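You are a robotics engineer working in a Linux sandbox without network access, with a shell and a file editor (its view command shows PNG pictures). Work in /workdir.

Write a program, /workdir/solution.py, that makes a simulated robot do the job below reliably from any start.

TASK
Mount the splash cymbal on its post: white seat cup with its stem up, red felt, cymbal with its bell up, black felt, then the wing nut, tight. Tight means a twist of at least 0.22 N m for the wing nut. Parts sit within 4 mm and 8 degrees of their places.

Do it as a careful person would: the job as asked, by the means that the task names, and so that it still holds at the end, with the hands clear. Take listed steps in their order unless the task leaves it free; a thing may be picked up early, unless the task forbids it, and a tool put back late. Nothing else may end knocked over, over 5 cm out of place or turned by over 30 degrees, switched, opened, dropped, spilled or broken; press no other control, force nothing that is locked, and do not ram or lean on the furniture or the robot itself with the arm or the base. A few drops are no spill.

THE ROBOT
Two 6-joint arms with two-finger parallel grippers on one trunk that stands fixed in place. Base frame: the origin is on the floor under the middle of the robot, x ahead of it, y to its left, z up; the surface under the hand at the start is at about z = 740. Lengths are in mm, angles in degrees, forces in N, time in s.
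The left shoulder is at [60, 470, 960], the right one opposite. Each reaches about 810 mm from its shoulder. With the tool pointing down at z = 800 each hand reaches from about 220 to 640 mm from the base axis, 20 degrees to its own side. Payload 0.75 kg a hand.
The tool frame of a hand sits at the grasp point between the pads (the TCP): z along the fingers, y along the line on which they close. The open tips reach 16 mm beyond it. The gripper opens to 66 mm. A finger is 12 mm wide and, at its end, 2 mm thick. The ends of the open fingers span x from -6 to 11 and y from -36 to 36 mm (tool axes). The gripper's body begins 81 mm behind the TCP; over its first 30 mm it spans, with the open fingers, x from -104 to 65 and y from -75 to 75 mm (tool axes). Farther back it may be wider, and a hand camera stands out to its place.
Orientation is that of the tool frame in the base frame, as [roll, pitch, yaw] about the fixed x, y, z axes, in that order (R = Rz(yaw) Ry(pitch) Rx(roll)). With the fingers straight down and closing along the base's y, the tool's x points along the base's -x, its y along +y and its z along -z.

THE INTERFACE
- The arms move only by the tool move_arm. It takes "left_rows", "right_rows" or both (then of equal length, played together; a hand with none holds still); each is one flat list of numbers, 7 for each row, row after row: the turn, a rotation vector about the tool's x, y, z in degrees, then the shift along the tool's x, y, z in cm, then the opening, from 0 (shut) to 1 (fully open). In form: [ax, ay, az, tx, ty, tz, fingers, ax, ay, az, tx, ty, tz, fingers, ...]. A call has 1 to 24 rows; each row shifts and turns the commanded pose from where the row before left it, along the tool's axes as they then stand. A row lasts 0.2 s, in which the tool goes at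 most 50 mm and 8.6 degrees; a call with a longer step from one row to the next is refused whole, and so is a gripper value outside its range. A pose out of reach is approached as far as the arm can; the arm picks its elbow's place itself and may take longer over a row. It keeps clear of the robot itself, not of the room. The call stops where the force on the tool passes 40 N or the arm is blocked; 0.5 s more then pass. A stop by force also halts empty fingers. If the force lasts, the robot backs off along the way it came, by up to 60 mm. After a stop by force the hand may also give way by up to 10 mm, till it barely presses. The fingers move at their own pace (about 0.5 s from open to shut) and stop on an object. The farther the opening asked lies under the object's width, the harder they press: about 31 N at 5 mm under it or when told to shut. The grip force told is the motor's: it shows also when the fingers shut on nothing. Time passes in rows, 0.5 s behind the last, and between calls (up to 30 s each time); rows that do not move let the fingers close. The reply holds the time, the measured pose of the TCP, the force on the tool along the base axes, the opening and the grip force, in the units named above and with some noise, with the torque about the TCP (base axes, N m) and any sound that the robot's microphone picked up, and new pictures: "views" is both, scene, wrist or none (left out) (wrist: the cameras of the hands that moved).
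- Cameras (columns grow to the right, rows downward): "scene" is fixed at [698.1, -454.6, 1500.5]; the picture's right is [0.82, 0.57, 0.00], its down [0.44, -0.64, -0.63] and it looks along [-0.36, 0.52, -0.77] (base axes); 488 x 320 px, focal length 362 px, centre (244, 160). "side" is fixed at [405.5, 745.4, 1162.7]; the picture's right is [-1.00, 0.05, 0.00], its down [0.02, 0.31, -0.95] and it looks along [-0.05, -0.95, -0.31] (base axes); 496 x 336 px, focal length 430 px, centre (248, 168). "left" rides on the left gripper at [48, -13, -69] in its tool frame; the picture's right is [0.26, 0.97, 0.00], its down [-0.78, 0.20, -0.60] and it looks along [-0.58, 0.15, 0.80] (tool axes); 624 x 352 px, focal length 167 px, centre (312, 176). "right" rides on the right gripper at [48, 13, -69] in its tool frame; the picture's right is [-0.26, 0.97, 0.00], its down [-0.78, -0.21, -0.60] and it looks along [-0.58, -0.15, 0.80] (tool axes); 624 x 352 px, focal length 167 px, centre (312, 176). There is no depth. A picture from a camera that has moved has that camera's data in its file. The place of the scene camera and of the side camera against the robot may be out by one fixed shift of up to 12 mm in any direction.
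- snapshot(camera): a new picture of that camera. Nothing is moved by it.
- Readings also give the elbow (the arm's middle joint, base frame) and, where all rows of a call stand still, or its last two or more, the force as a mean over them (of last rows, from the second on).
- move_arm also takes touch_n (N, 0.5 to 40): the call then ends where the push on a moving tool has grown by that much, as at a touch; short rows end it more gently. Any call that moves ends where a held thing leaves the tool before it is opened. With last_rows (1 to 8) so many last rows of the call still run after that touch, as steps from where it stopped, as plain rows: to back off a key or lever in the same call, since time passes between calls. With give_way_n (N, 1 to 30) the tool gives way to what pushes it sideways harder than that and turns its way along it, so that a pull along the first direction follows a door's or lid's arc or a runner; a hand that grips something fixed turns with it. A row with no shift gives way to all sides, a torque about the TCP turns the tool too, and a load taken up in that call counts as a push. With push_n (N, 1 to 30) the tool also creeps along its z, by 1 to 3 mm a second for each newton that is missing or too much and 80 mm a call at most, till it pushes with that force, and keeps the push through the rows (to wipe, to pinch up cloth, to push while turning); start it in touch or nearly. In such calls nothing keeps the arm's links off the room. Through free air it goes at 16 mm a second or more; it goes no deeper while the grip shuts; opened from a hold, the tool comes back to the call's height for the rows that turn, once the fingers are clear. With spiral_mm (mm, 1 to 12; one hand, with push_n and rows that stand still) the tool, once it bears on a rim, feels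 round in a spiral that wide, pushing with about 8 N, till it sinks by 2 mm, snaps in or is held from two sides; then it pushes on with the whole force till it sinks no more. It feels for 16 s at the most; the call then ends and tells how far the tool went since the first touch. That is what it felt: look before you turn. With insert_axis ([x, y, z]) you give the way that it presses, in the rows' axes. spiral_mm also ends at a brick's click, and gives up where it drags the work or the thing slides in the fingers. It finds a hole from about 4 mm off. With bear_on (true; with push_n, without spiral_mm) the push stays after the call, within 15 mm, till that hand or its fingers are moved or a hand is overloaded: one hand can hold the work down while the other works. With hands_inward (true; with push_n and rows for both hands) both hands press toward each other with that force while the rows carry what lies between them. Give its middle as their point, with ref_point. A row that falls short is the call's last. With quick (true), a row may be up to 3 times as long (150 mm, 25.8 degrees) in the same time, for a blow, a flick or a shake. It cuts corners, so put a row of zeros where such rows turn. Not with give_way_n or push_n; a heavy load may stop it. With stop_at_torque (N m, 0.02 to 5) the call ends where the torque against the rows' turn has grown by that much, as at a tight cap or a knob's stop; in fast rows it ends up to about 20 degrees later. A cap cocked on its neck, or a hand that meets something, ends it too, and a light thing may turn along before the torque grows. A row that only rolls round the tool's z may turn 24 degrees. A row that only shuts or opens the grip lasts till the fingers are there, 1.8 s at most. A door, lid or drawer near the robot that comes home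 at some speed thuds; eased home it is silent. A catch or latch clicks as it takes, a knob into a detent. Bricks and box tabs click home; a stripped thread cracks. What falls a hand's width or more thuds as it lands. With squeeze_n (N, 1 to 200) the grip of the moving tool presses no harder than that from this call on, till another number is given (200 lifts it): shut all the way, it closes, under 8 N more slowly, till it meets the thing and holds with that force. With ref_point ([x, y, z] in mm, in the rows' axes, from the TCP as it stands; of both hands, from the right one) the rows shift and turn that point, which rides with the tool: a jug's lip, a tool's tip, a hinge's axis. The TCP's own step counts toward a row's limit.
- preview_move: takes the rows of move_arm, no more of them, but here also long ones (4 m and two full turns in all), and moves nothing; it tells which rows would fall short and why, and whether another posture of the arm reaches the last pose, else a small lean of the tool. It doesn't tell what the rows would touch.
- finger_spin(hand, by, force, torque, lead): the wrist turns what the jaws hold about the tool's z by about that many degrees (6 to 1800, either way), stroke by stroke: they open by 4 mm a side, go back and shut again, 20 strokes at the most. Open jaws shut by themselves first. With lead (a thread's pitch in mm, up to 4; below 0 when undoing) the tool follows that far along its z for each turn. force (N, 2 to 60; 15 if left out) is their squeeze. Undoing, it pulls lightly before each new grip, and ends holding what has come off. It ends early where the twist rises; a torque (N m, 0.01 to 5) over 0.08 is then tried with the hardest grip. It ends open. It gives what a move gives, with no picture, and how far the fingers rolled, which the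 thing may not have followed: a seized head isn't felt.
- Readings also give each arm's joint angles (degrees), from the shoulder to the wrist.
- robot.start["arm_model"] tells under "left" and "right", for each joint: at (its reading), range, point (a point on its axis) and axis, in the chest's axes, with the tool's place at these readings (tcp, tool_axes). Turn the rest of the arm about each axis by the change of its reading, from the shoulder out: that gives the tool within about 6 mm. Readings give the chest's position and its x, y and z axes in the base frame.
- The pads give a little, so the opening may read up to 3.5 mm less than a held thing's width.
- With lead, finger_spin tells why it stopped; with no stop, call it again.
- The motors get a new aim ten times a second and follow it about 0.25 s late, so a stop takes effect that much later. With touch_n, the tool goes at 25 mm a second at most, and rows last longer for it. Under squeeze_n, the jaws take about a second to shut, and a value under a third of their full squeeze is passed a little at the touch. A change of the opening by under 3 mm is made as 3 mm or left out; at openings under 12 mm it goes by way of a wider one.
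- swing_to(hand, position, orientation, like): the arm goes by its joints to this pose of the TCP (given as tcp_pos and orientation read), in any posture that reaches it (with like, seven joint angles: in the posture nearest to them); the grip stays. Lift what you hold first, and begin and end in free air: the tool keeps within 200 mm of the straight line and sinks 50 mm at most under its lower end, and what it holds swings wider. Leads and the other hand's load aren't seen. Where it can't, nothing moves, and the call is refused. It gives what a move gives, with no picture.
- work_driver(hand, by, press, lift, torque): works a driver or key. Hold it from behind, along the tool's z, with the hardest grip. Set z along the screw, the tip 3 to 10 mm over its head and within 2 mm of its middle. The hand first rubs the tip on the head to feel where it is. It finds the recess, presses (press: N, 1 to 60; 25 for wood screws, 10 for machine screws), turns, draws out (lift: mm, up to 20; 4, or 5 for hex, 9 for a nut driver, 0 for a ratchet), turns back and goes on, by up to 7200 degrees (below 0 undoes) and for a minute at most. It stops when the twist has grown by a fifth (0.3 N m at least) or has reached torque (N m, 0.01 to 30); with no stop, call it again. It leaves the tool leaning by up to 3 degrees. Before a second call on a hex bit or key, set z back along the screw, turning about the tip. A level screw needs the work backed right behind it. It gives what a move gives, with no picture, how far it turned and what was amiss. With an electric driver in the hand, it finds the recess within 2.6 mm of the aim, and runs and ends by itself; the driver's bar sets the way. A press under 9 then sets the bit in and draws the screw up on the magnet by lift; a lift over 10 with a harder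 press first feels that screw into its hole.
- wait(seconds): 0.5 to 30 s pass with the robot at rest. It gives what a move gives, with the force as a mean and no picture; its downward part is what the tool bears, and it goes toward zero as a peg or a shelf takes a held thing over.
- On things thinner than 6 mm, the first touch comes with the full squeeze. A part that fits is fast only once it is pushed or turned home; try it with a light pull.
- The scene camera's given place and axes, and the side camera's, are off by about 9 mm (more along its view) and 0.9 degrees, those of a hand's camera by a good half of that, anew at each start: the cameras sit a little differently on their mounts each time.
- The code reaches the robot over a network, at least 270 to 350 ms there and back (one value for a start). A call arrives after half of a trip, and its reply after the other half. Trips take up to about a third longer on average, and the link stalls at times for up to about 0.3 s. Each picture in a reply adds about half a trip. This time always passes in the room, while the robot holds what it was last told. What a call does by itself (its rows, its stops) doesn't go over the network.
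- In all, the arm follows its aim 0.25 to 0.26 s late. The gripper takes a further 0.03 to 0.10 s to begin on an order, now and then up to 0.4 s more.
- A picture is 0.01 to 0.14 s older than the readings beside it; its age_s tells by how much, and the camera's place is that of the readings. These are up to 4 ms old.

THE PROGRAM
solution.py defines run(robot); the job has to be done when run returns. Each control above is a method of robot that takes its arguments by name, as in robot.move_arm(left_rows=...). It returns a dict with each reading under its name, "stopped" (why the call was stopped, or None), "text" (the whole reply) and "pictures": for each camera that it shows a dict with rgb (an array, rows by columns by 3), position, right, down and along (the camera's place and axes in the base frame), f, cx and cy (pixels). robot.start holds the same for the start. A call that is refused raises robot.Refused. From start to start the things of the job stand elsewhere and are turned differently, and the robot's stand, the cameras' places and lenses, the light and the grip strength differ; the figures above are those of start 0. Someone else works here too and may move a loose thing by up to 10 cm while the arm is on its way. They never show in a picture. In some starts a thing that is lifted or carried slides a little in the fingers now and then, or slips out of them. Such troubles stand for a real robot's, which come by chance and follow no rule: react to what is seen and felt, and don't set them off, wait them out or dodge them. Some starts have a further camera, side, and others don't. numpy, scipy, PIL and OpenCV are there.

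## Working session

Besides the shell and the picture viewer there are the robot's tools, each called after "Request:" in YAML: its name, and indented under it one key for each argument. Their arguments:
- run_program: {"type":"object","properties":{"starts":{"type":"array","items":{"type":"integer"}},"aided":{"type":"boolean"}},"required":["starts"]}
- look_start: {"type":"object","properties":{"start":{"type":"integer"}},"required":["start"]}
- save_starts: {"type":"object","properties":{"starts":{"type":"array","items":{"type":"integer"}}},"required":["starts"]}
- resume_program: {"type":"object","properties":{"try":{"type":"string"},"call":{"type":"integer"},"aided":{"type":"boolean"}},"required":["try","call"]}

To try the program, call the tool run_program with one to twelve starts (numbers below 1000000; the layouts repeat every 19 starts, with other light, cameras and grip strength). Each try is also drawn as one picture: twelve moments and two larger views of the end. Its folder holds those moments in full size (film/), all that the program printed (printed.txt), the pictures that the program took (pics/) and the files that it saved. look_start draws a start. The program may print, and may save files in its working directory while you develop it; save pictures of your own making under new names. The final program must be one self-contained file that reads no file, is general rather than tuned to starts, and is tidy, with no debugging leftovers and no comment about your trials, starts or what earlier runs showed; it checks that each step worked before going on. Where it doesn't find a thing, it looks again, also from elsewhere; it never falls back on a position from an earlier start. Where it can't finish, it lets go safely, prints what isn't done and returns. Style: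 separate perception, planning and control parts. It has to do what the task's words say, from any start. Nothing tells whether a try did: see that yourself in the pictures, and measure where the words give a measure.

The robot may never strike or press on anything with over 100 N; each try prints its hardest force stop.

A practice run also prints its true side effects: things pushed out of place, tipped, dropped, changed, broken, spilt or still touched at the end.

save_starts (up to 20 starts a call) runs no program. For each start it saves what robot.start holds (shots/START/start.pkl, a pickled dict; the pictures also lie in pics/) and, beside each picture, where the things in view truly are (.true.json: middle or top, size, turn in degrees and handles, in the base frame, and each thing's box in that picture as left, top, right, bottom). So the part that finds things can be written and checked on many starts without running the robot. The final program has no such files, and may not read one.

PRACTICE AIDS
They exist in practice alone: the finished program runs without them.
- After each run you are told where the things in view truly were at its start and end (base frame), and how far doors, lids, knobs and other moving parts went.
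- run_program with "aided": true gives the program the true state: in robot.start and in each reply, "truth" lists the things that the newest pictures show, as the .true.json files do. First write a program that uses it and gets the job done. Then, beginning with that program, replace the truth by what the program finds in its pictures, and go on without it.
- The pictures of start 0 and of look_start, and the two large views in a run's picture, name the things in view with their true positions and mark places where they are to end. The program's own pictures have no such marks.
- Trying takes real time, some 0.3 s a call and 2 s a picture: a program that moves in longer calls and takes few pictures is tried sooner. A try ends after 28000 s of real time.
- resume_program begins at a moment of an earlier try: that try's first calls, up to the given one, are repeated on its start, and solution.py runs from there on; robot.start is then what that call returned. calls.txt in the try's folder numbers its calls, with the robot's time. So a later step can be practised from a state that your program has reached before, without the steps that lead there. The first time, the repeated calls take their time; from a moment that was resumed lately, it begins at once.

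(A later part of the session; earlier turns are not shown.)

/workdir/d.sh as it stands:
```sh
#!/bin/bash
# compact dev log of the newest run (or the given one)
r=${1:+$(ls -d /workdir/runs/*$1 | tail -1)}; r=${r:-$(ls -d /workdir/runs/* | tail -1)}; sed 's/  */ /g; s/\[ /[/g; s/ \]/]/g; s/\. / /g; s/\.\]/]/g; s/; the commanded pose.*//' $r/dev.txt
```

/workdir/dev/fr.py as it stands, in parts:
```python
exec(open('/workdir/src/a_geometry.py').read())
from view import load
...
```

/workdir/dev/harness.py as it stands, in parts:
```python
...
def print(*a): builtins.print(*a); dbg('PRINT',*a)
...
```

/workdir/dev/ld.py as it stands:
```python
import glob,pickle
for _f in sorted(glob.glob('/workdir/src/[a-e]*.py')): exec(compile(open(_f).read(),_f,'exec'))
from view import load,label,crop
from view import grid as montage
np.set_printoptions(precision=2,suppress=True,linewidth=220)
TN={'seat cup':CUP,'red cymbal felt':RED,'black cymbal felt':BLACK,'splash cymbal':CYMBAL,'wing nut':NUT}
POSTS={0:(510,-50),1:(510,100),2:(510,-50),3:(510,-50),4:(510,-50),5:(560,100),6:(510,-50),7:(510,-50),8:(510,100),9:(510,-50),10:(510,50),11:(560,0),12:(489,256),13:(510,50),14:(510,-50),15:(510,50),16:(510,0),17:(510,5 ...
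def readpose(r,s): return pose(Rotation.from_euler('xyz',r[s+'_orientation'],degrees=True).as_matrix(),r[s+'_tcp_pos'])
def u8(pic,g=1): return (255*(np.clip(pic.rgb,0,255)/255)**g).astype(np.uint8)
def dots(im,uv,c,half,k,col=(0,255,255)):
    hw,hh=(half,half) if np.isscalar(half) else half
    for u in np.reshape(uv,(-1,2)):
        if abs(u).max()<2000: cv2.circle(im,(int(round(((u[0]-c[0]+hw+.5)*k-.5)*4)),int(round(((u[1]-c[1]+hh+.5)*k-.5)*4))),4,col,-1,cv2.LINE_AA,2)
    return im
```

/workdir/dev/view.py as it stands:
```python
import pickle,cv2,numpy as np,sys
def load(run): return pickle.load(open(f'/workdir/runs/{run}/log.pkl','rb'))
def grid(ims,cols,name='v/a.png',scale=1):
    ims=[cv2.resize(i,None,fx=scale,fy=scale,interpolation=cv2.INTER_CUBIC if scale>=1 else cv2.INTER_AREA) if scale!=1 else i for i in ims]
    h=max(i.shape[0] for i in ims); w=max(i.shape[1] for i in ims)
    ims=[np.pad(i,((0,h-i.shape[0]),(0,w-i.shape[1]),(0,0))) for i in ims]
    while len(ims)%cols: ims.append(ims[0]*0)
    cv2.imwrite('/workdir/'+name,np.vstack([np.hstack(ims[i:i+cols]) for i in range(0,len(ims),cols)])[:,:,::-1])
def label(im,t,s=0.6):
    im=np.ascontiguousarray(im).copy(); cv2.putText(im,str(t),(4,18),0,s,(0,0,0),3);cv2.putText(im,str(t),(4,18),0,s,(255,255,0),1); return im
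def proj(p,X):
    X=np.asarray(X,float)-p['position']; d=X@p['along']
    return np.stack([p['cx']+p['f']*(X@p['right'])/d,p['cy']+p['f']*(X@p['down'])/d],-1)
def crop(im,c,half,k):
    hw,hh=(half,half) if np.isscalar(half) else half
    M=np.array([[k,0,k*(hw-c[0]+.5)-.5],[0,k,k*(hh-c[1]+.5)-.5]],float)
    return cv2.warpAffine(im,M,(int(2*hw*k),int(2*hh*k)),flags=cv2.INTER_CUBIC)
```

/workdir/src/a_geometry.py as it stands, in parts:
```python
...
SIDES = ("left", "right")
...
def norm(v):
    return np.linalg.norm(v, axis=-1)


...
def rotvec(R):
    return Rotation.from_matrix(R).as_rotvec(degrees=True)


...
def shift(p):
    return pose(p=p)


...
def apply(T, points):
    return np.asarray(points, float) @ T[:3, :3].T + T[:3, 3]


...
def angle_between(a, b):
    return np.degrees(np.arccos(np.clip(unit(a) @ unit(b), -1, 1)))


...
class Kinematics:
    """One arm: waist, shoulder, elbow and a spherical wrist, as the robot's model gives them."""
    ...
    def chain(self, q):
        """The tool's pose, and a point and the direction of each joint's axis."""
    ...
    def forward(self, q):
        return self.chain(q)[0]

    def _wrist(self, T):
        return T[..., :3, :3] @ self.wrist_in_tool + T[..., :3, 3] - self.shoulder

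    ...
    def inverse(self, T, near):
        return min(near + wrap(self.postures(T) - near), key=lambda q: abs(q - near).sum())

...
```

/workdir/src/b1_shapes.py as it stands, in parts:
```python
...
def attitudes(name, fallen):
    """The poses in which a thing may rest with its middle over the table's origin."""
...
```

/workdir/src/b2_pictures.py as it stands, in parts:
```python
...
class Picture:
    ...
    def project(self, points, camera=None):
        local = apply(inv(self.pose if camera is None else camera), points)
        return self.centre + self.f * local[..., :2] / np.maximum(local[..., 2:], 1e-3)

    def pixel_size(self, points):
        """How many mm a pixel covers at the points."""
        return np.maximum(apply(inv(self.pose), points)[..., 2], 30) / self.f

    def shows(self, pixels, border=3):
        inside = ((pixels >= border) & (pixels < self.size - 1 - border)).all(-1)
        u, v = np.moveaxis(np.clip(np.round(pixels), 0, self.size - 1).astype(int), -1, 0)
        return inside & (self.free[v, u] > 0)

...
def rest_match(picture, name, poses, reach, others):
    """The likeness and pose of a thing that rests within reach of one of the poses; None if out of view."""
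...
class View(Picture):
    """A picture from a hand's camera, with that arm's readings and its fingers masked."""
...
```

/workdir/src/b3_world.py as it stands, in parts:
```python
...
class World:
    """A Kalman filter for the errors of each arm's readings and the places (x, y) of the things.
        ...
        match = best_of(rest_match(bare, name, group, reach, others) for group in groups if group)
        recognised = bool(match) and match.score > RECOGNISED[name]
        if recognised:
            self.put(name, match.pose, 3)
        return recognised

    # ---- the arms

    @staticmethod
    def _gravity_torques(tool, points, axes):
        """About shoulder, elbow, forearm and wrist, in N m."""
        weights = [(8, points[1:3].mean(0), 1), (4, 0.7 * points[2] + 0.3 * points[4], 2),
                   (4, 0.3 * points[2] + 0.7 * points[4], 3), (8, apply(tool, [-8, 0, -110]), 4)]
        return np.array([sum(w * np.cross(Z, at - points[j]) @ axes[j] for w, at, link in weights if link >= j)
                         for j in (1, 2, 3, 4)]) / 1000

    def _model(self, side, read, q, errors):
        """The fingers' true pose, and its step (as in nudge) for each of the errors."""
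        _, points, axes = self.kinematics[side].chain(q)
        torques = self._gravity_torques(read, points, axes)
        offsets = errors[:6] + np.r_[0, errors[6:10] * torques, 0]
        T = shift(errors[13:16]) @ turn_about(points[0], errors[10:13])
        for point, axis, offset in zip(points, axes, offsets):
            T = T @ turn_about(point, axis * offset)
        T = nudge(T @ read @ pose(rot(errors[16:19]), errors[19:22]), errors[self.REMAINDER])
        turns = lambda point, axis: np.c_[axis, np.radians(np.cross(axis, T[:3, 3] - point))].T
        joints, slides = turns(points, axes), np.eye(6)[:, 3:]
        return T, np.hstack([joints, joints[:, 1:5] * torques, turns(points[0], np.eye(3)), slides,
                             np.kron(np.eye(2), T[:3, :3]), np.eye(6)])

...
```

Request:
resume_program:
  try: "026_start0"
  call: 66

```text
start 0: the program ran to its end; ended at 163 s after 31 calls; force stops 0; side effects: none; picture: runs/028_start0/film.png
truly, at the start (base frame, mm): seat cup middle [368.0, -63.0, 756.0], turned -102.0 degrees; red cymbal felt middle [554.0, -228.0, 746.0], turned -51.0 degrees; splash cymbal middle [466.0, 162.0, 794.0], turned -100.0 degrees; black cymbal felt middle [462.0, -162.0, 746.0], turned 18.0 degrees; wing nut middle [621.0, -116.0, 750.0], turned -157.0 degrees; cymbal rest middle [466.0, 162.0, 775.0], turned -100.0 degrees
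truly, at the end (base frame, mm): seat cup middle [368.0, -63.0, 756.0], turned -102.0 degrees; red cymbal felt middle [554.0, -228.0, 746.0], turned -51.0 degrees; splash cymbal middle [466.0, 162.0, 794.0], turned -100.0 degrees; black cymbal felt middle [462.0, -162.0, 746.0], turned 18.0 degrees; wing nut middle [389.0, -112.0, 750.0], turned 16.0 degrees; brass base plate middle [450.0, -465.0, 761.0], turned -90.0 degrees; pickup cover middle [555.0, -465.0, 748.0], turned -93.0 degrees; cymbal rest middle [466.0, 162.0, 775.0], turned -100.0 degrees; pickup leaflet middle [724.0, -380.0, 873.0], turned -90.0 degrees
 0.  110. -106.   14.   25.] 45.7 None
[  43.   13.  108. -103.   17.   30.] True ok [  43.   13.    0.  109. -103.   17.   29.] 45.7 None
[  44.   13.  108. -101.   21.   35.] True ok [  43.   14.    0.  109. -101.   20.   35.] 45.7 None
[ 44.  14. 107. -98.  24.  40.] True ok [ 44.  14.   0. 108. -98.  24.  39.] 45.7 None
[ 45.  15. 106. -93.  31.  50.] True ok [ 45.  15.   0. 106. -93.  30.  49.] 45.7 None
[ 46.  16. 104. -87.  37.  60.] True ok [ 46.  16.   0. 105. -88.  37.  60.] 45.7 None
[ 47.  18. 103. -82.  44.  69.] True ok [ 47.  18.   0. 104. -82.  44.  69.] 45.7 None
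[ 48.  19. 101. -76.  50.  79.] True ok [ 48.  19.   0. 102. -76.  50.  79.] 45.7 None
[ 49.  20. 100. -71.  57.  89.] True ok [ 49.  20.   0. 101. -71.  56.  88.] 45.7 None
[ 52.  23.  96. -58.  74. 114.] True ok [ 51.  23.   0.  97. -58.  73. 113.] 45.7 None
[ 54.  26.  93. -44.  90. 138.] True ok [ 54.  26.   0.  94. -44.  90. 138.] 45.7 None
[  39.    8.  114. -125.   -9.   -9.] True REFUSED it found no way there; nothing moved
[  34.    2.  121. -152.  -42.  -58.] True REFUSED it found no way there; nothing moved
[  34.    2.  121. -152.  -42.  -28.] True REFUSED it found no way there; nothing moved
[  34.    2.  121. -152.  -42.    2.] True REFUSED it found no way there; nothing moved
[  34.    2.  121. -152.  -42.   32.] True REFUSED it found no way there; nothing moved
[  34.    2.  121. -152.  -42.   62.] True REFUSED it found no way there; nothing moved
[  34.    2.  121. -152.  -42.   92.] True REFUSED it found no way there; nothing moved
[  34.    2.  121. -152.  -42.  112.] True REFUSED it found no way there; nothing moved
[  39.    8.  114. -125.   -9.   -9.] True ok [  39.   10.    0.  115. -124.   -8.   -9.] 65.9 None
[ 44.  14. 107. -98.  24.  40.] True ok [ 44.  14.   0. 108. -99.  24.  40.] 65.9 None
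[  39.    8.  114. -125.   -9.   -9.] True ok [  39.   10.    0.  114. -124.   -9.   -9.] 65.9 None
[ 49.  20. 100. -71.  57.  89.] True ok [ 49.  20.   0. 101. -71.  57.  89.] 65.9 None
[  39.    8.  114. -125.   -9.   -9.] True ok [  39.   10.    0.  114. -125.   -8.   -8.] 65.9 None
[ 54.  26.  93. -44.  90. 138.] True ok [ 54.  26.   0.  94. -44.  89. 138.] 65.9 None
[  39.    8.  114. -125.   -9.   -9.] True ok [  39.   10.    0.  114. -125.   -9.   -9.] 65.9 None
[  34.    2.  121. -152.  -42.  -58.] True ok [  34.    4.    0.  121. -152.  -41.  -58.] 65.9 None
[  34.    2.  121. -152.  -42.  139.] True ok [  34.    4.    0.  121. -152.  -42.  139.] 65.9 None
```

```bash
cd /workdir/dev; export OMP_NUM_THREADS=1; cat > sw.py <<'E'
from ld import *
L=load('026_start0')
K={k:Kinematics(L['model'][k],np.array([0,0,960.])) for k in SIDES}; k=K['right']
qa=np.array([34,2,121,-152,-42,-58.]); qb=np.array([39,8,114,-125,-9,-9.]); S=lambda s:qa+s*(qb-qa)
C=[(1,qb,S(1.5)),(1,qb,qa),(1,qa,[34,2,121,-60,-42,-58]),(1,S(3),S(3.5)),(1,S(3.5),S(4)),(1,[44,28,82,29,65,99],[47,16,111,83,37,-109]),(1,[49,27,82,20,51,131],[46,21,95,57,41,9]),(1,[46,23,95,56,41,9],[44,19,108,93,31,-114]),(1,[37,42,60,-23,49,44],[31,28,83,26,93,-136]),(1,[27,5,123,51,41,90],[32,36,71,24,108,-144]),(1,[29,2,125,-128,-37,96],[33,9,116,-85,-12,94]),(1,[27,3,125,-128,-41,-88],[33,8,117,-104,-8,-31]),
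(0,[49,27,82,20,51,131],[44,19,108,93,31,-114]),(0,qb,S(2)),(0,qb,S(3)),(0,qb,S(4)),(0,qa,qa+[0,0,0,0,0,197]),(0,qa,[34,2,121,-152,42,-58]),(0,qa,[45,14,108,-98,24,-58]),(0,[33,9,116,-85,-12,94],[36,16,106,-41,14,92]),(0,[33,8,117,-104,-8,-31],[39,13,109,-79,25,27])]
for ok,a,b in C:
    Ts=np.array([k.forward(q) for q in np.linspace(a,b,21)]); g=Ts[:,2,:3]
    tip=np.array([angle_between(x,g[0]) for x in g]); tipe=np.array([angle_between(x,g[-1]) for x in g])
    rv=np.array([norm(rotvec(T[:3,:3]@Ts[0,:3,:3].T)) for T in Ts])
    zt=np.degrees(np.arccos(-Ts[:,2,2]))
    print(ok,f'tip end {tip[-1]:.0f} max {tip.max():.0f} maxmin {np.minimum(tip,tipe).max():.0f} rot {rv[-1]:.0f} tooltilt {zt[0]:.0f} {zt.max():.0f} {zt.min():.0f} {zt[-1]:.0f}')
E
python sw.py
```

```text
1 tip end 26 max 26 maxmin 13 rot 40 tooltilt 53 61 53 61
1 tip end 38 max 38 maxmin 20 rot 77 tooltilt 53 53 26 26
1 tip end 74 max 74 maxmin 38 rot 92 tooltilt 26 83 26 83
1 tip end 16 max 16 maxmin 8 rot 34 tooltilt 59 59 54 54
1 tip end 9 max 9 maxmin 4 rot 32 tooltilt 54 54 51 51
1 tip end 85 max 85 maxmin 59 rot 164 tooltilt 27 57 27 57
1 tip end 52 max 52 maxmin 27 rot 93 tooltilt 26 49 26 49
1 tip end 73 max 73 maxmin 37 rot 88 tooltilt 47 60 47 60
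1 tip end 2 max 33 maxmin 32 rot 158 tooltilt 35 35 3 35
1 tip end 80 max 80 maxmin 52 rot 110 tooltilt 38 42 37 42
1 tip end 21 max 21 maxmin 11 rot 45 tooltilt 39 57 39 57
1 tip end 35 max 35 maxmin 17 rot 80 tooltilt 38 53 38 53
0 tip end 87 max 87 maxmin 61 rot 174 tooltilt 26 60 26 60
0 tip end 51 max 51 maxmin 26 rot 79 tooltilt 53 65 53 65
0 tip end 86 max 86 maxmin 46 rot 153 tooltilt 53 65 53 59
0 tip end 95 max 95 maxmin 58 rot 149 tooltilt 53 65 51 51
0 tip end 51 max 52 maxmin 39 rot 163 tooltilt 26 26 26 26
0 tip end 76 max 76 maxmin 38 rot 84 tooltilt 26 95 26 95
0 tip end 38 max 38 maxmin 20 rot 74 tooltilt 26 64 26 64
0 tip end 23 max 23 maxmin 11 rot 46 tooltilt 57 58 48 48
0 tip end 49 max 49 maxmin 25 rot 84 tooltilt 53 57 53 57
```

```bash
cd /workdir; ls shots | tr '\n' ' '; python - <<'E'
import glob,json,os,collections
D=collections.defaultdict(dict)
for d in sorted(glob.glob('shots/*'),key=lambda x:int(x.split('/')[1])):
    s=int(d.split('/')[1])
    for f in glob.glob(d+'/**/*.true.json',recursive=True):
        j=json.load(open(f)); th=j if isinstance(j,list) else j.get('things',j)
        for t in th: D[s][t['name']]=t
for s in sorted(D,key=lambda s:(s%19,s)):
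    print(s%19,s,' '.join(f"{n[:3]}{[round(x) for x in D[s][n]['centre'][:2]]}" for n in ('wing nut','seat cup','red cymbal felt','black cymbal felt','splash cymbal') if n in D[s]), round(D[s].get('wing nut',{}).get('tilt',-1)))
E
```

```text
0 1 10 11 12 13 14 15 16 17 18 2 3 4 5 6 7 8 9 0 0 win[621, -116] sea[368, -63] red[554, -228] bla[462, -162] spl[466, 162] 90
1 1 win[506, -117] sea[379, 36] red[463, 203] bla[352, -152] spl[469, 321] 90
2 2 win[608, -98] sea[382, -41] red[390, -314] bla[423, -121] spl[383, 144] 90
3 3 win[364, -281] sea[486, -194] red[512, -323] bla[581, -127] spl[398, 134] 90
4 4 win[417, -55] sea[487, 168] red[587, -141] bla[392, -307] spl[450, 50] 90
5 5 win[560, 163] sea[457, 167] red[537, -55] bla[447, 44] spl[501, 327] 90
6 6 win[384, -120] sea[503, -126] red[537, -196] bla[392, -21] spl[391, 102] 90
7 7 win[365, -226] sea[303, -231] red[585, -128] bla[386, -86] spl[435, 131] 90
8 8 win[396, 138] sea[599, 33] red[504, -110] bla[537, 188] spl[430, 313] 90
9 9 win[469, -143] sea[475, -286] red[363, -40] bla[424, -45] spl[436, 119] 90
10 10 win[357, -26] sea[475, -29] red[437, -123] bla[518, -148] spl[386, 237] 90
11 11 win[494, 73] sea[425, -221] red[416, -61] bla[429, -151] spl[538, 202] 90
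12 12 win[554, 239] sea[477, 92] red[575, 138] bla[384, 3] spl[352, 319] 90
13 13 win[426, -77] sea[377, -6] red[506, -121] bla[412, -193] spl[427, 150] 90
14 14 win[421, -209] sea[547, -144] red[535, 81] bla[415, -120] spl[421, 124] 90
15 15 win[438, -69] sea[415, 145] red[431, 11] bla[319, -160] spl[469, 250] 90
16 16 win[497, -147] sea[363, 117] red[320, -216] bla[371, -32] spl[486, 177] 90
17 17 win[477, -62] sea[542, -27] red[414, -43] bla[407, -183] spl[468, 237] 90
18 18 win[444, -71] sea[503, 135] red[396, -167] bla[538, -54] spl[452, 277] 90
```

```bash
cd /workdir/dev; export OMP_NUM_THREADS=1; cat > lv.py <<'E'
from ld import *
from PIL import Image
def views(run):
    L=load(run); out=[]
    for e in L['views']:
        rgb=np.array(Image.open(glob.glob(f"/workdir/runs/{run}/pics/{e['n']:03d}_{e['side']}.png")[0]).convert('RGB'))
        P=e['pose']; d=dict(rgb=rgb,f=e['f'],cx=e['centre'][0]+.5,cy=e['centre'][1]+.5,position=P[:3,3],right=P[:3,0],down=P[:3,1],along=P[:3,2])
        v=View(d,e['side'],e['read'],e['q'],e['opening'],e['mount']); v.e=e; out.append(v)
    return L,out
E
cat > n1.py <<'E'
from lv import *
L,V=views('026_start2'); ims=[]
ot=[(SHAPES[n],T) for n,T in V[11].e['things'].items()]
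for v in V[:12]:
    for nm,p in (('true',[608,-98,750]),('false',[552,-522,750])):
        u=v.project(np.array(p,float))
        if v.shows(u):
            m=rest_match(v,NUT,[shift([*p[:2],0])@T for T in attitudes(NUT,0)],14,ot)
            ims.append(label(crop(u8(v),u,30,4),f"{v.e['n']} {nm} {m and round(m.score,2)} {v.pixel_size(np.array(p,float)):.1f}",0.5))
v=V[12]; ims.append(crop(u8(v),v.project(np.array([552,-522,750.])),60,2))
montage(ims,6)
E
python n1.py
```

```text
Traceback (most recent call last):
  File "/workdir/dev/n1.py", line 2, in <module>
    L,V=views('026_start2'); ims=[]
        ~~~~~^^^^^^^^^^^^^^
  File "/workdir/dev/lv.py", line 6, in views
    rgb=np.array(Image.open(glob.glob(f"/workdir/runs/{run}/pics/{e['n']:03d}_{e['side']}.png")[0]).convert('RGB'))
                            ~~~~~~~~~~~~~~~~~~~~~~~~~~~~~~~~~~~~~~~~~~~~~~~~~~~~~~~~~~~~~~~~~~~^^^
IndexError: list index out of range
```

View /workdir/v/a.png

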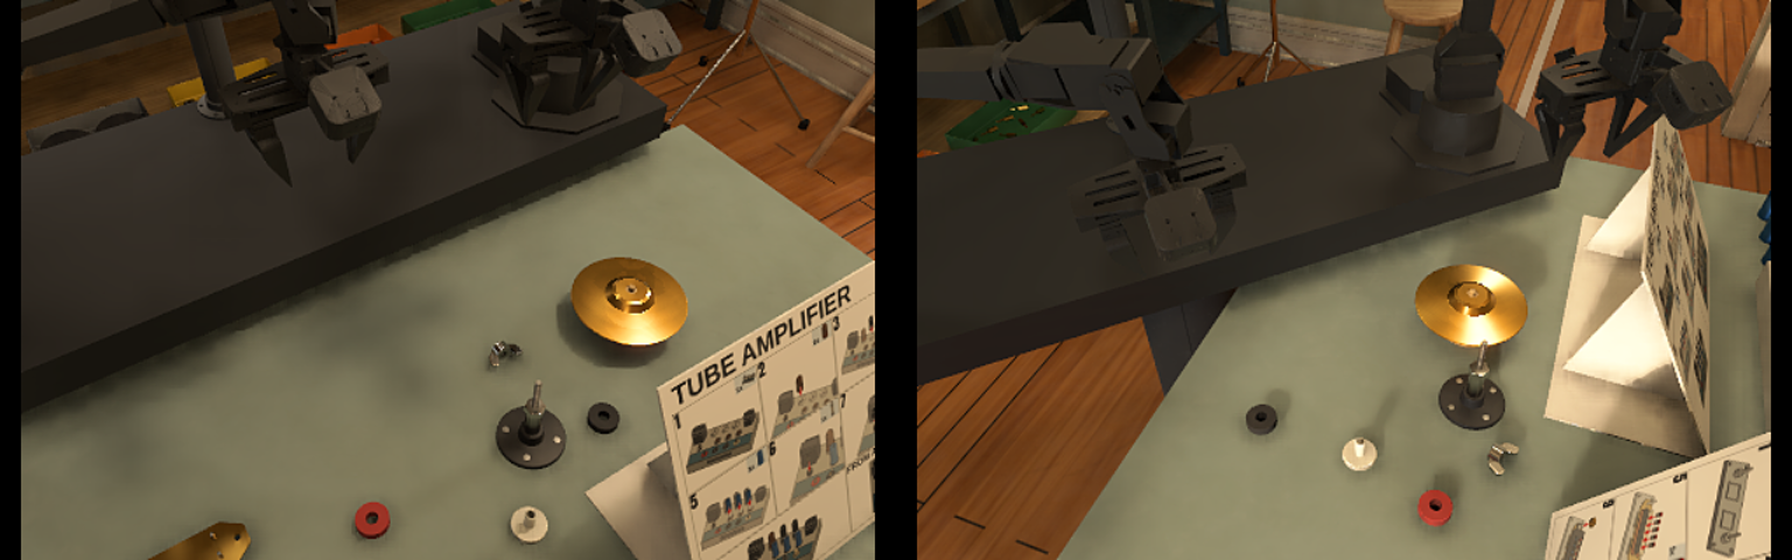

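```bash
cd /workdir; ls runs/026_start2/pics | head -30 | tr '\n' ' '; cd dev; python - <<'E'
from ld import *
L=load('026_start2'); print([(e['n'],e['side']) for e in L['views']])
E
```

```text
000_left.json 000_left.png 000_right.json 000_right.png 000_scene.json 000_scene.png 000_side.json 000_side.png 003_left.json 003_left.png 006_left.json 006_left.png 008_left.json 008_left.png 011_left.json 011_left.png 013_left.json 013_left.png 016_left.json 016_left.png 019_right.json 019_right.png 022_right.json 022_right.png 024_right.json 024_right.png 027_right.json 027_right.png 029_right.json 029_right.png [(3, 'left'), (5, 'left'), (7, 'left'), (9, 'left'), (11, 'left'), (13, 'left'), (16, 'right'), (18, 'right'), (20, 'right'), (22, 'right'), (24, 'right'), (26, 'right'), (29, 'right'), (32, 'right'), (38, 'right'), (41, 'right'), (44, 'right'), (50, 'right'), (53, 'right')]
```

```bash
cd /workdir; df -h . | tail -1; du -sh runs; ./d.sh _start10 | tail -62 | grep -v look | cut -c1-200; echo; ./d.sh _start5 | tail -42 | grep -v look | cut -c1-200
```

```text
/dev/vda        252G  3.5G   78G   5% /
1.9G	runs
#276 onpost wing nut 0.55 [-0.3 0.1 2.1] y-1 t1 true [510 50 859] y0 t0 z106
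#278 grip 20.3
#280 move l contact [513.7 47.6 870.9] miss [-0.6 -0.4 -0.5 -0.9 -2.7 1.9] F [-6.5 3.2 -0.3] M 0.05 op 20.0
#282 onpost wing nut 0.47 [0.1 0.3 1.9] y90 t0 true [510 50 858] y-90 t0 z106
#284 grip 45.8
#286 move l contact [513.7 45.9 878.1] miss [-0.4 -0.2 -0.6 -1 -2.4 2.9] F [-7.3 4.4 0.5] M 0.06 op 45.8
#288 onpost wing nut 0.54 [-0.1 0.7 1.7] y178 t1 true [510 50 858] y179 t0 z105
#290 grip 20.3
#292 move l contact [513.6 47.9 869] miss [-0.4 -0.4 -0.4 -1 -2.3 0.3] F [-3.4 0.2 0.2] M 0.07 op 20.0
#294 onpost wing nut 0.47 [-0 0.8 1.5] y89 t0 true [510 50 858] y89 t0 z105
#296 grip 45.8
#298 move l contact [513.5 46.4 876.5] miss [-0.3 -0.3 -0.5 -1.1 -1.9 1.5] F [-4.3 2.4 0.2] M 0.05 op 45.8
#300 onpost wing nut 0.52 [-0.1 0.5 1.1] y-2 t1 true [510 50 857] y0 t0 z105
#302 grip 20.0
#304 move l contact [513.5 48.5 869.3] miss [-0.1 -0.4 -0.8 -1.1 -1.8 1.3] F [-5.7 1.7 0] M 0.08 op 20.0
#306 onpost wing nut 0.46 [-0.1 0.5 0.8] y89 t1 true [510 50 857] y-91 t0 z104
#308 grip 45.8
#310 move l contact [513.8 47.4 874.2] miss [-0.5 -0.2 -0 -0.8 -1 0] F [-5.1 1.5 0.1] M 0.12 op 45.8
#312 onpost wing nut 0.50 [-0 0.6 0.6] y-2 t1 true [510 50 857] y180 t0 z104
#314 grip 20.0
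#316 move l contact [513.3 49.3 868.1] miss [-0.5 -0.4 -0.5 -1.3 -1 0.6] F [-4.2 0.9 0.7] M 0.09 op 20.0
#318 onpost wing nut 0.49 [-0 0.6 0.2] y89 t0 true [510 50 857] y88 t0 z104
#320 grip 45.8
#322 move l contact [513.5 46.9 875.6] miss [-0.5 0.3 0.5 -1.1 -1.4 2] F [-5.7 4.1 1.3] M 0.11 op 45.8
#324 onpost wing nut 0.45 [0.1 -0 -0.2] y3 t1 true [510 50 857] y3 t0 z104
#326 grip 20.0
#328 ! move_arm stopped in row 7 (left hand): the torque grew by the amount asked
#328 move l contact [513.4 46.6 866.2] miss [-0.3 0.6 7.1 -1.2 -3.6 -0.5] F [3.2 -2.5 5.7] M -0.09 op 20.3
#331 onpost wing nut 0.45 [0.7 -0.9 -0.8] y129 t0 true [510 50 857] y-50 t0 z104
#332 move l [515.2 45.2 866.7] miss [-0 -0.1 -0.5 3.5 -3.4 0.6] F [-4.6 4.1 -1.1]
#333 grip 20.9
#334 move l contact [513.2 40.6 866.4] miss [-0.5 -0.5 -0.8 -1.4 -9.7 0.3] F [-4.7 -1.7 -3.4] M 0.16 op 19.7
#336 onpost wing nut 0.49 [0 0.9 0.3] y114 t2 true [510 50 857] y-67 t0 z104
#337 move l [517.4 44.9 869.3] miss [-0.2 -0.4 -0.6 5.1 -4.4 2.1] F [4.9 -4 -0.2]
#338 grip 20.3
#339 move l contact [514 35.5 874.7] miss [-1.8 -0.9 -0.2 -0.6 -14.8 7.5] F [3.1 -10.1 -4.5] M 0.33 op 4.1
#341 onpost wing nut 0.44 [0.1 1.1 0.3] y95 t2 true [510 50 856] y-85 t0 z104
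#342 move l [515.3 44.1 876.8] miss [-0.4 -0.5 -0.1 2.3 -2.5 3.2] F [-4.7 5.3 -0.9]
#343 grip 45.5
#344 ! move_arm stopped in row 4 (left hand): the held thing left the tool
#344 move l contact [516.6 39 887.5] miss [-2.4 0.5 82.8 2 -9.3 13.8] F [-4.8 4.5 -0.5] M -0.03 op 0.0
#347 onpost wing nut 0.42 [1.2 1.1 -0.9] y94 t1 true [510 50 856] y-85 t0 z104
#348 move l [514.8 43.4 875.9] miss [-0.3 -0.3 0.2 1.7 -3.3 3.4] F [-5.1 5.4 0.7]
#349 grip 45.8
#350 ! move_arm stopped in row 6 (left hand): the held thing left the tool
#350 move l contact [516.7 43.4 883.3] miss [-1.4 -0.1 75.4 2.1 -5 10.8] F [-2 2 -0.9] M -0.01 op 0.0
#353 onpost wing nut 0.35 [0 0.2 0.1] y94 t1 true [510 50 856] y-85 t0 z104
#357 END t 763.5

#351 move l contact [557.5 102.4 874.6] miss [0.1 -0.1 -0.5 0 -1 0.6] F [-6.7 3.3 1.8] M 0.05 op 45.6
#353 onpost wing nut 0.47 [0.6 0 0.1] y15 t1 true [560 100 857] y-165 t0 z104
#355 grip 20.2
#357 move l contact [557 103.6 866.5] miss [0.3 0.3 -0.2 0.1 -1.8 -0.3] F [-5.7 1.7 -0.7] M 0.1 op 20.5
#359 onpost wing nut 0.38 [0.2 0.3 0] y133 t1 true [560 100 857] y134 t0 z104
#361 grip 20.8
#362 move l contact [557.4 103.1 866.9] miss [0.1 0.2 0.4 0.6 -2.3 0.2] F [-6.5 3.6 -0.8] M 0.22 op 20.8
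#364 onpost wing nut 0.34 [1 -0.5 -0.5] y129 t1 true [560 100 857] y129 t0 z104
#366 grip 20.8
#367 move l contact [556.8 104.3 866.8] miss [0.2 -0.1 -0.5 -0 -1.1 0.5] F [-8.4 4.8 0.6] M 0.08 op 20.8
#369 onpost wing nut 0.39 [0.2 0.4 0.1] y90 t0 true [560 100 857] y89 t0 z104
#371 grip 45.6
#373 move l contact [557.6 102.4 874] miss [0.1 0.3 0.3 0.2 -0.9 0.5] F [-6.5 3.4 1] M 0.04 op 45.6
#375 onpost wing nut 0.43 [0.6 -0.1 -0.2] y23 t1 true [560 100 857] y22 t0 z104
#377 grip 20.0
#378 ! move_arm stopped in row 19 (left hand): the torque grew by the amount asked
#378 move l contact [556.1 102.1 867.1] miss [-0.4 -0.2 42.6 -0.7 -3.2 0.6] F [1.8 -2.1 -2.9] M 0.05 op 20.5
#381 onpost wing nut 0.41 [0.4 0.1 0.2] y-0 t1 true [560 100 857] y0 t0 z104
#382 move l [549.6 98.7 870.1] miss [-0.4 -0 -0.2 -4.4 -1.3 3.3] F [-4.9 4.2 -0.4]
#383 grip 3.8
#384 ! move_arm stopped in row 19 (left hand): the held thing left the tool
#384 move l contact [553.2 102.3 877.9] miss [-0.5 -0.7 35.5 -3.5 -3 11.1] F [0.9 -1 -1.2] M -0.02 op 0.0
#387 onpost wing nut 0.47 [2.2 -0.7 -1] y160 t1 true [560 100 856] y-20 t0 z104
#388 move l [551.2 101.6 868.9] miss [0.2 -0 -0 -2.6 0.1 3.2] F [-4.4 3.9 -0.1]
#389 grip 20.8
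#390 ! move_arm stopped in row 20 (left hand): the torque grew by the amount asked
#390 move l contact [556.7 102.7 868.9] miss [-0.8 0.4 20.4 -0.1 -2.6 3.1] F [2.8 -0.8 5.7] M 0.19 op 20.8
#393 onpost wing nut 0.43 [0.8 -0.3 -0.3] y160 t1 true [560 100 856] y-20 t0 z104
#395 grip 20.8
#396 ! move_arm stopped in row 20 (left hand): the torque grew by the amount asked
#396 move l contact [557.2 102.5 867.9] miss [-0.5 0.6 20.1 0.4 -2.9 1.5] F [0.4 -1.4 5.4] M 0.37 op 20.8
#399 onpost wing nut 0.41 [0.9 -0.5 -0.8] y160 t1 true [560 100 856] y-20 t0 z103
#403 END t 831.7
```

```bash
cd /workdir/dev; export OMP_NUM_THREADS=1; cat > sg.py <<'E'
from ld import *
for run in ('026_start0','026_start5','026_start10','026_start2'):
    L=load(run); K={k:Kinematics(L['model'][k],np.array([0,0,960.])) for k in SIDES}
    q={}; D={s:[] for s in SIDES}
    for i,(name,k,r) in enumerate(L['calls']):
        if name=='swing_to' and k['hand'] in q and not r.get('stopped'):
            s=k['hand']; like=np.array(k['like'])[[0,1,3,4,5,6]]
            T=readpose(r,s); qq=K[s].inverse(T,like); _,p,a=K[s].chain(qq)
            D[s].append((qq-like,qq-q[s],np.r_[0,World._gravity_torques(T,p,a),0]))
        for s in SIDES:
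            if f'{s}_joint angles' in r: q[s]=np.array(r[f'{s}_joint angles'])[[0,1,3,4,5,6]]
    for s in SIDES:
        if len(D[s])<10: continue
        d=np.array(D[s]); o=[]
        for j in range(6):
            ok=abs(d[:,1,j])>3; y=d[ok,0,j]; sg=np.sign(d[ok,1,j]); t=d[ok,2,j]
            if ok.sum()<6: continue
            f=lambda A:(lambda c:(c,np.std(y-A@c)))(np.linalg.lstsq(A,y,rcond=None)[0])
            c1,e1=f(np.c_[y*0+1,sg]); c2,e2=f(np.c_[y*0+1,sg,t,t*sg])
            o.append(f'j{j} {c1} {e1:.2f}'+(f' | {c2} {e2:.2f} t{t.min():.1f}..{t.max():.1f}' if j in(1,2) else ''))
        print(run,s,len(d),'\n   '.join(o))
E
python sg.py
```

```text
026_start0 left 29 j0 [ 0.02 -0.2 ] 0.09
   j1 [ 0.91 -0.51] 0.16 | [-0.15 -0.5   0.24 -0.12] 0.10 t2.7..9.4
   j2 [ 0.32 -0.49] 0.18 | [-2.82 -2.1   0.85  0.45] 0.17 t3.6..3.9
   j3 [-0.02 -0.21] 0.17
   j4 [ 0.13 -0.43] 0.21
   j5 [ 0.   -0.29] 0.14
026_start0 right 59 j0 [ 0.03 -0.15] 0.17
   j1 [ 0.8  -0.82] 0.47 | [ 0.11 -0.57  0.17 -0.08] 0.35 t2.2..8.9
   j2 [ 0.35 -0.45] 0.30 | [ 0.45  0.47 -0.04 -0.27] 0.29 t3.0..3.8
   j3 [-0.14 -0.26] 0.46
   j4 [ 0.03 -0.36] 0.14
   j5 [ 0.02 -0.12] 0.48
026_start5 left 42 j0 [ 0.02 -0.19] 0.11
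   j1 [ 1.16 -0.87] 0.52 | [ 0.2  -0.32  0.16 -0.11] 0.10 t0.4..9.2
   j2 [ 0.41 -0.49] 0.20 | [-1.16  0.28  0.42 -0.2 ] 0.19 t2.5..4.1
   j3 [-0.02 -0.19] 0.13
   j4 [ 0.04 -0.25] 0.22
   j5 [-0.01 -0.15] 0.23
026_start5 right 13 j0 [ 0.02 -0.18] 0.08
   j1 [ 0.94 -0.73] 0.27 | [ 0.14 -1.04  0.14  0.02] 0.15 t2.8..8.6
   j2 [ 0.3  -0.52] 0.28 | [ 0.89  0.56 -0.17 -0.3 ] 0.28 t3.3..4.0
   j3 [-0.12 -0.38] 0.19
   j4 [-0.01 -0.25] 0.27
   j5 [ 0.05 -0.23] 0.17
026_start10 left 22 j0 [ 0.03 -0.18] 0.06
   j1 [ 0.93 -0.72] 0.40 | [ 0.04 -0.54  0.19 -0.09] 0.09 t2.8..8.9
   j2 [ 0.29 -0.54] 0.19 | [-1.43  1.05  0.47 -0.43] 0.15 t1.7..3.9
   j3 [-0.04 -0.18] 0.14
   j4 [ 0.07 -0.27] 0.29
   j5 [ 0.04 -0.2 ] 0.15
026_start10 right 20 j0 [ 0.02 -0.17] 0.06
   j1 [ 0.84 -0.62] 0.43 | [ 0.28 -0.69  0.1  -0.02] 0.39 t2.7..9.5
   j2 [ 0.4 -0.4] 0.19 | [-0.04  0.1   0.11 -0.13] 0.19 t3.3..4.0
   j3 [ 0.04 -0.27] 0.14
   j4 [ 0.01 -0.25] 0.21
   j5 [-0.04 -0.26] 0.19
026_start2 right 16 j0 [-0.01 -0.15] 0.11
   j1 [ 1.04 -0.79] 0.42 | [ 0.2  -0.49  0.17 -0.09] 0.09 t1.1..8.0
   j2 [ 0.28 -0.49] 0.20 | [-1.06 -0.85  0.4   0.11] 0.10 t1.6..3.8
   j3 [ 0.07 -0.19] 0.19
   j4 [ 0.15 -0.19] 0.15
   j5 [-0.06 -0.22] 0.11
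```

```bash
cd /workdir; python - <<'E'
import re
def sub(f,a,b,n=1):
    s=open(f).read(); assert s.count(a)>=1,(f,a); s=s.replace(a,b) if n==0 else s.replace(a,b,n); open(f,'w').write(s)
sub('src/a_geometry.py','''    def _wrist(self, T):''','''    def gravity(self, q):
        """The torques of the arm's weight about shoulder, elbow, forearm and wrist, in N m."""
        tool, points, axes = self.chain(q)
        centres = [points[1:3].mean(0), 0.7 * points[2] + 0.3 * points[4], 0.3 * points[2] + 0.7 * points[4],
                   apply(tool, [-8, 0, -110])]
        arms = ((centres - points[1:5, None]) * np.cross(axes[1:5], Z)[:, None]).sum(2)
        return np.triu(arms) @ [8, 4, 4, 8] / 1000

    def _wrist(self, T):''')
s=open('src/b3_world.py').read()
a=s.index('    @staticmethod\n    def _gravity_torques'); b=s.index('    def _model(')
old=s[a:b]; open('/tmp/old.txt','w').write(old)
s=s[:a]+s[b:]
s=s.replace('torques = self._gravity_torques(read, points, axes)','torques = self.kinematics[side].gravity(q)')
open('src/b3_world.py','w').write(s)
E
cd dev; python - <<'E'
from ld import *
import textwrap
exec(textwrap.dedent(open('/tmp/old.txt').read()).replace('@staticmethod\n',''))
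L=load('026_start5'); k=Kinematics(L['model']['left'],np.array([0,0,960.]))
for q in ([40,15,97,-8,50,-142],[27,16,134,-118,-63,-78]):
    q=np.array(q,float); print(k.gravity(q),_gravity_torques(*k.chain(q)))
E
```

```text
[6.21 3.51 0.04 0.17] [6.21 3.51 0.04 0.17]
[ 4.45  1.65 -0.27  0.49] [ 4.45  1.65 -0.27  0.49]
```

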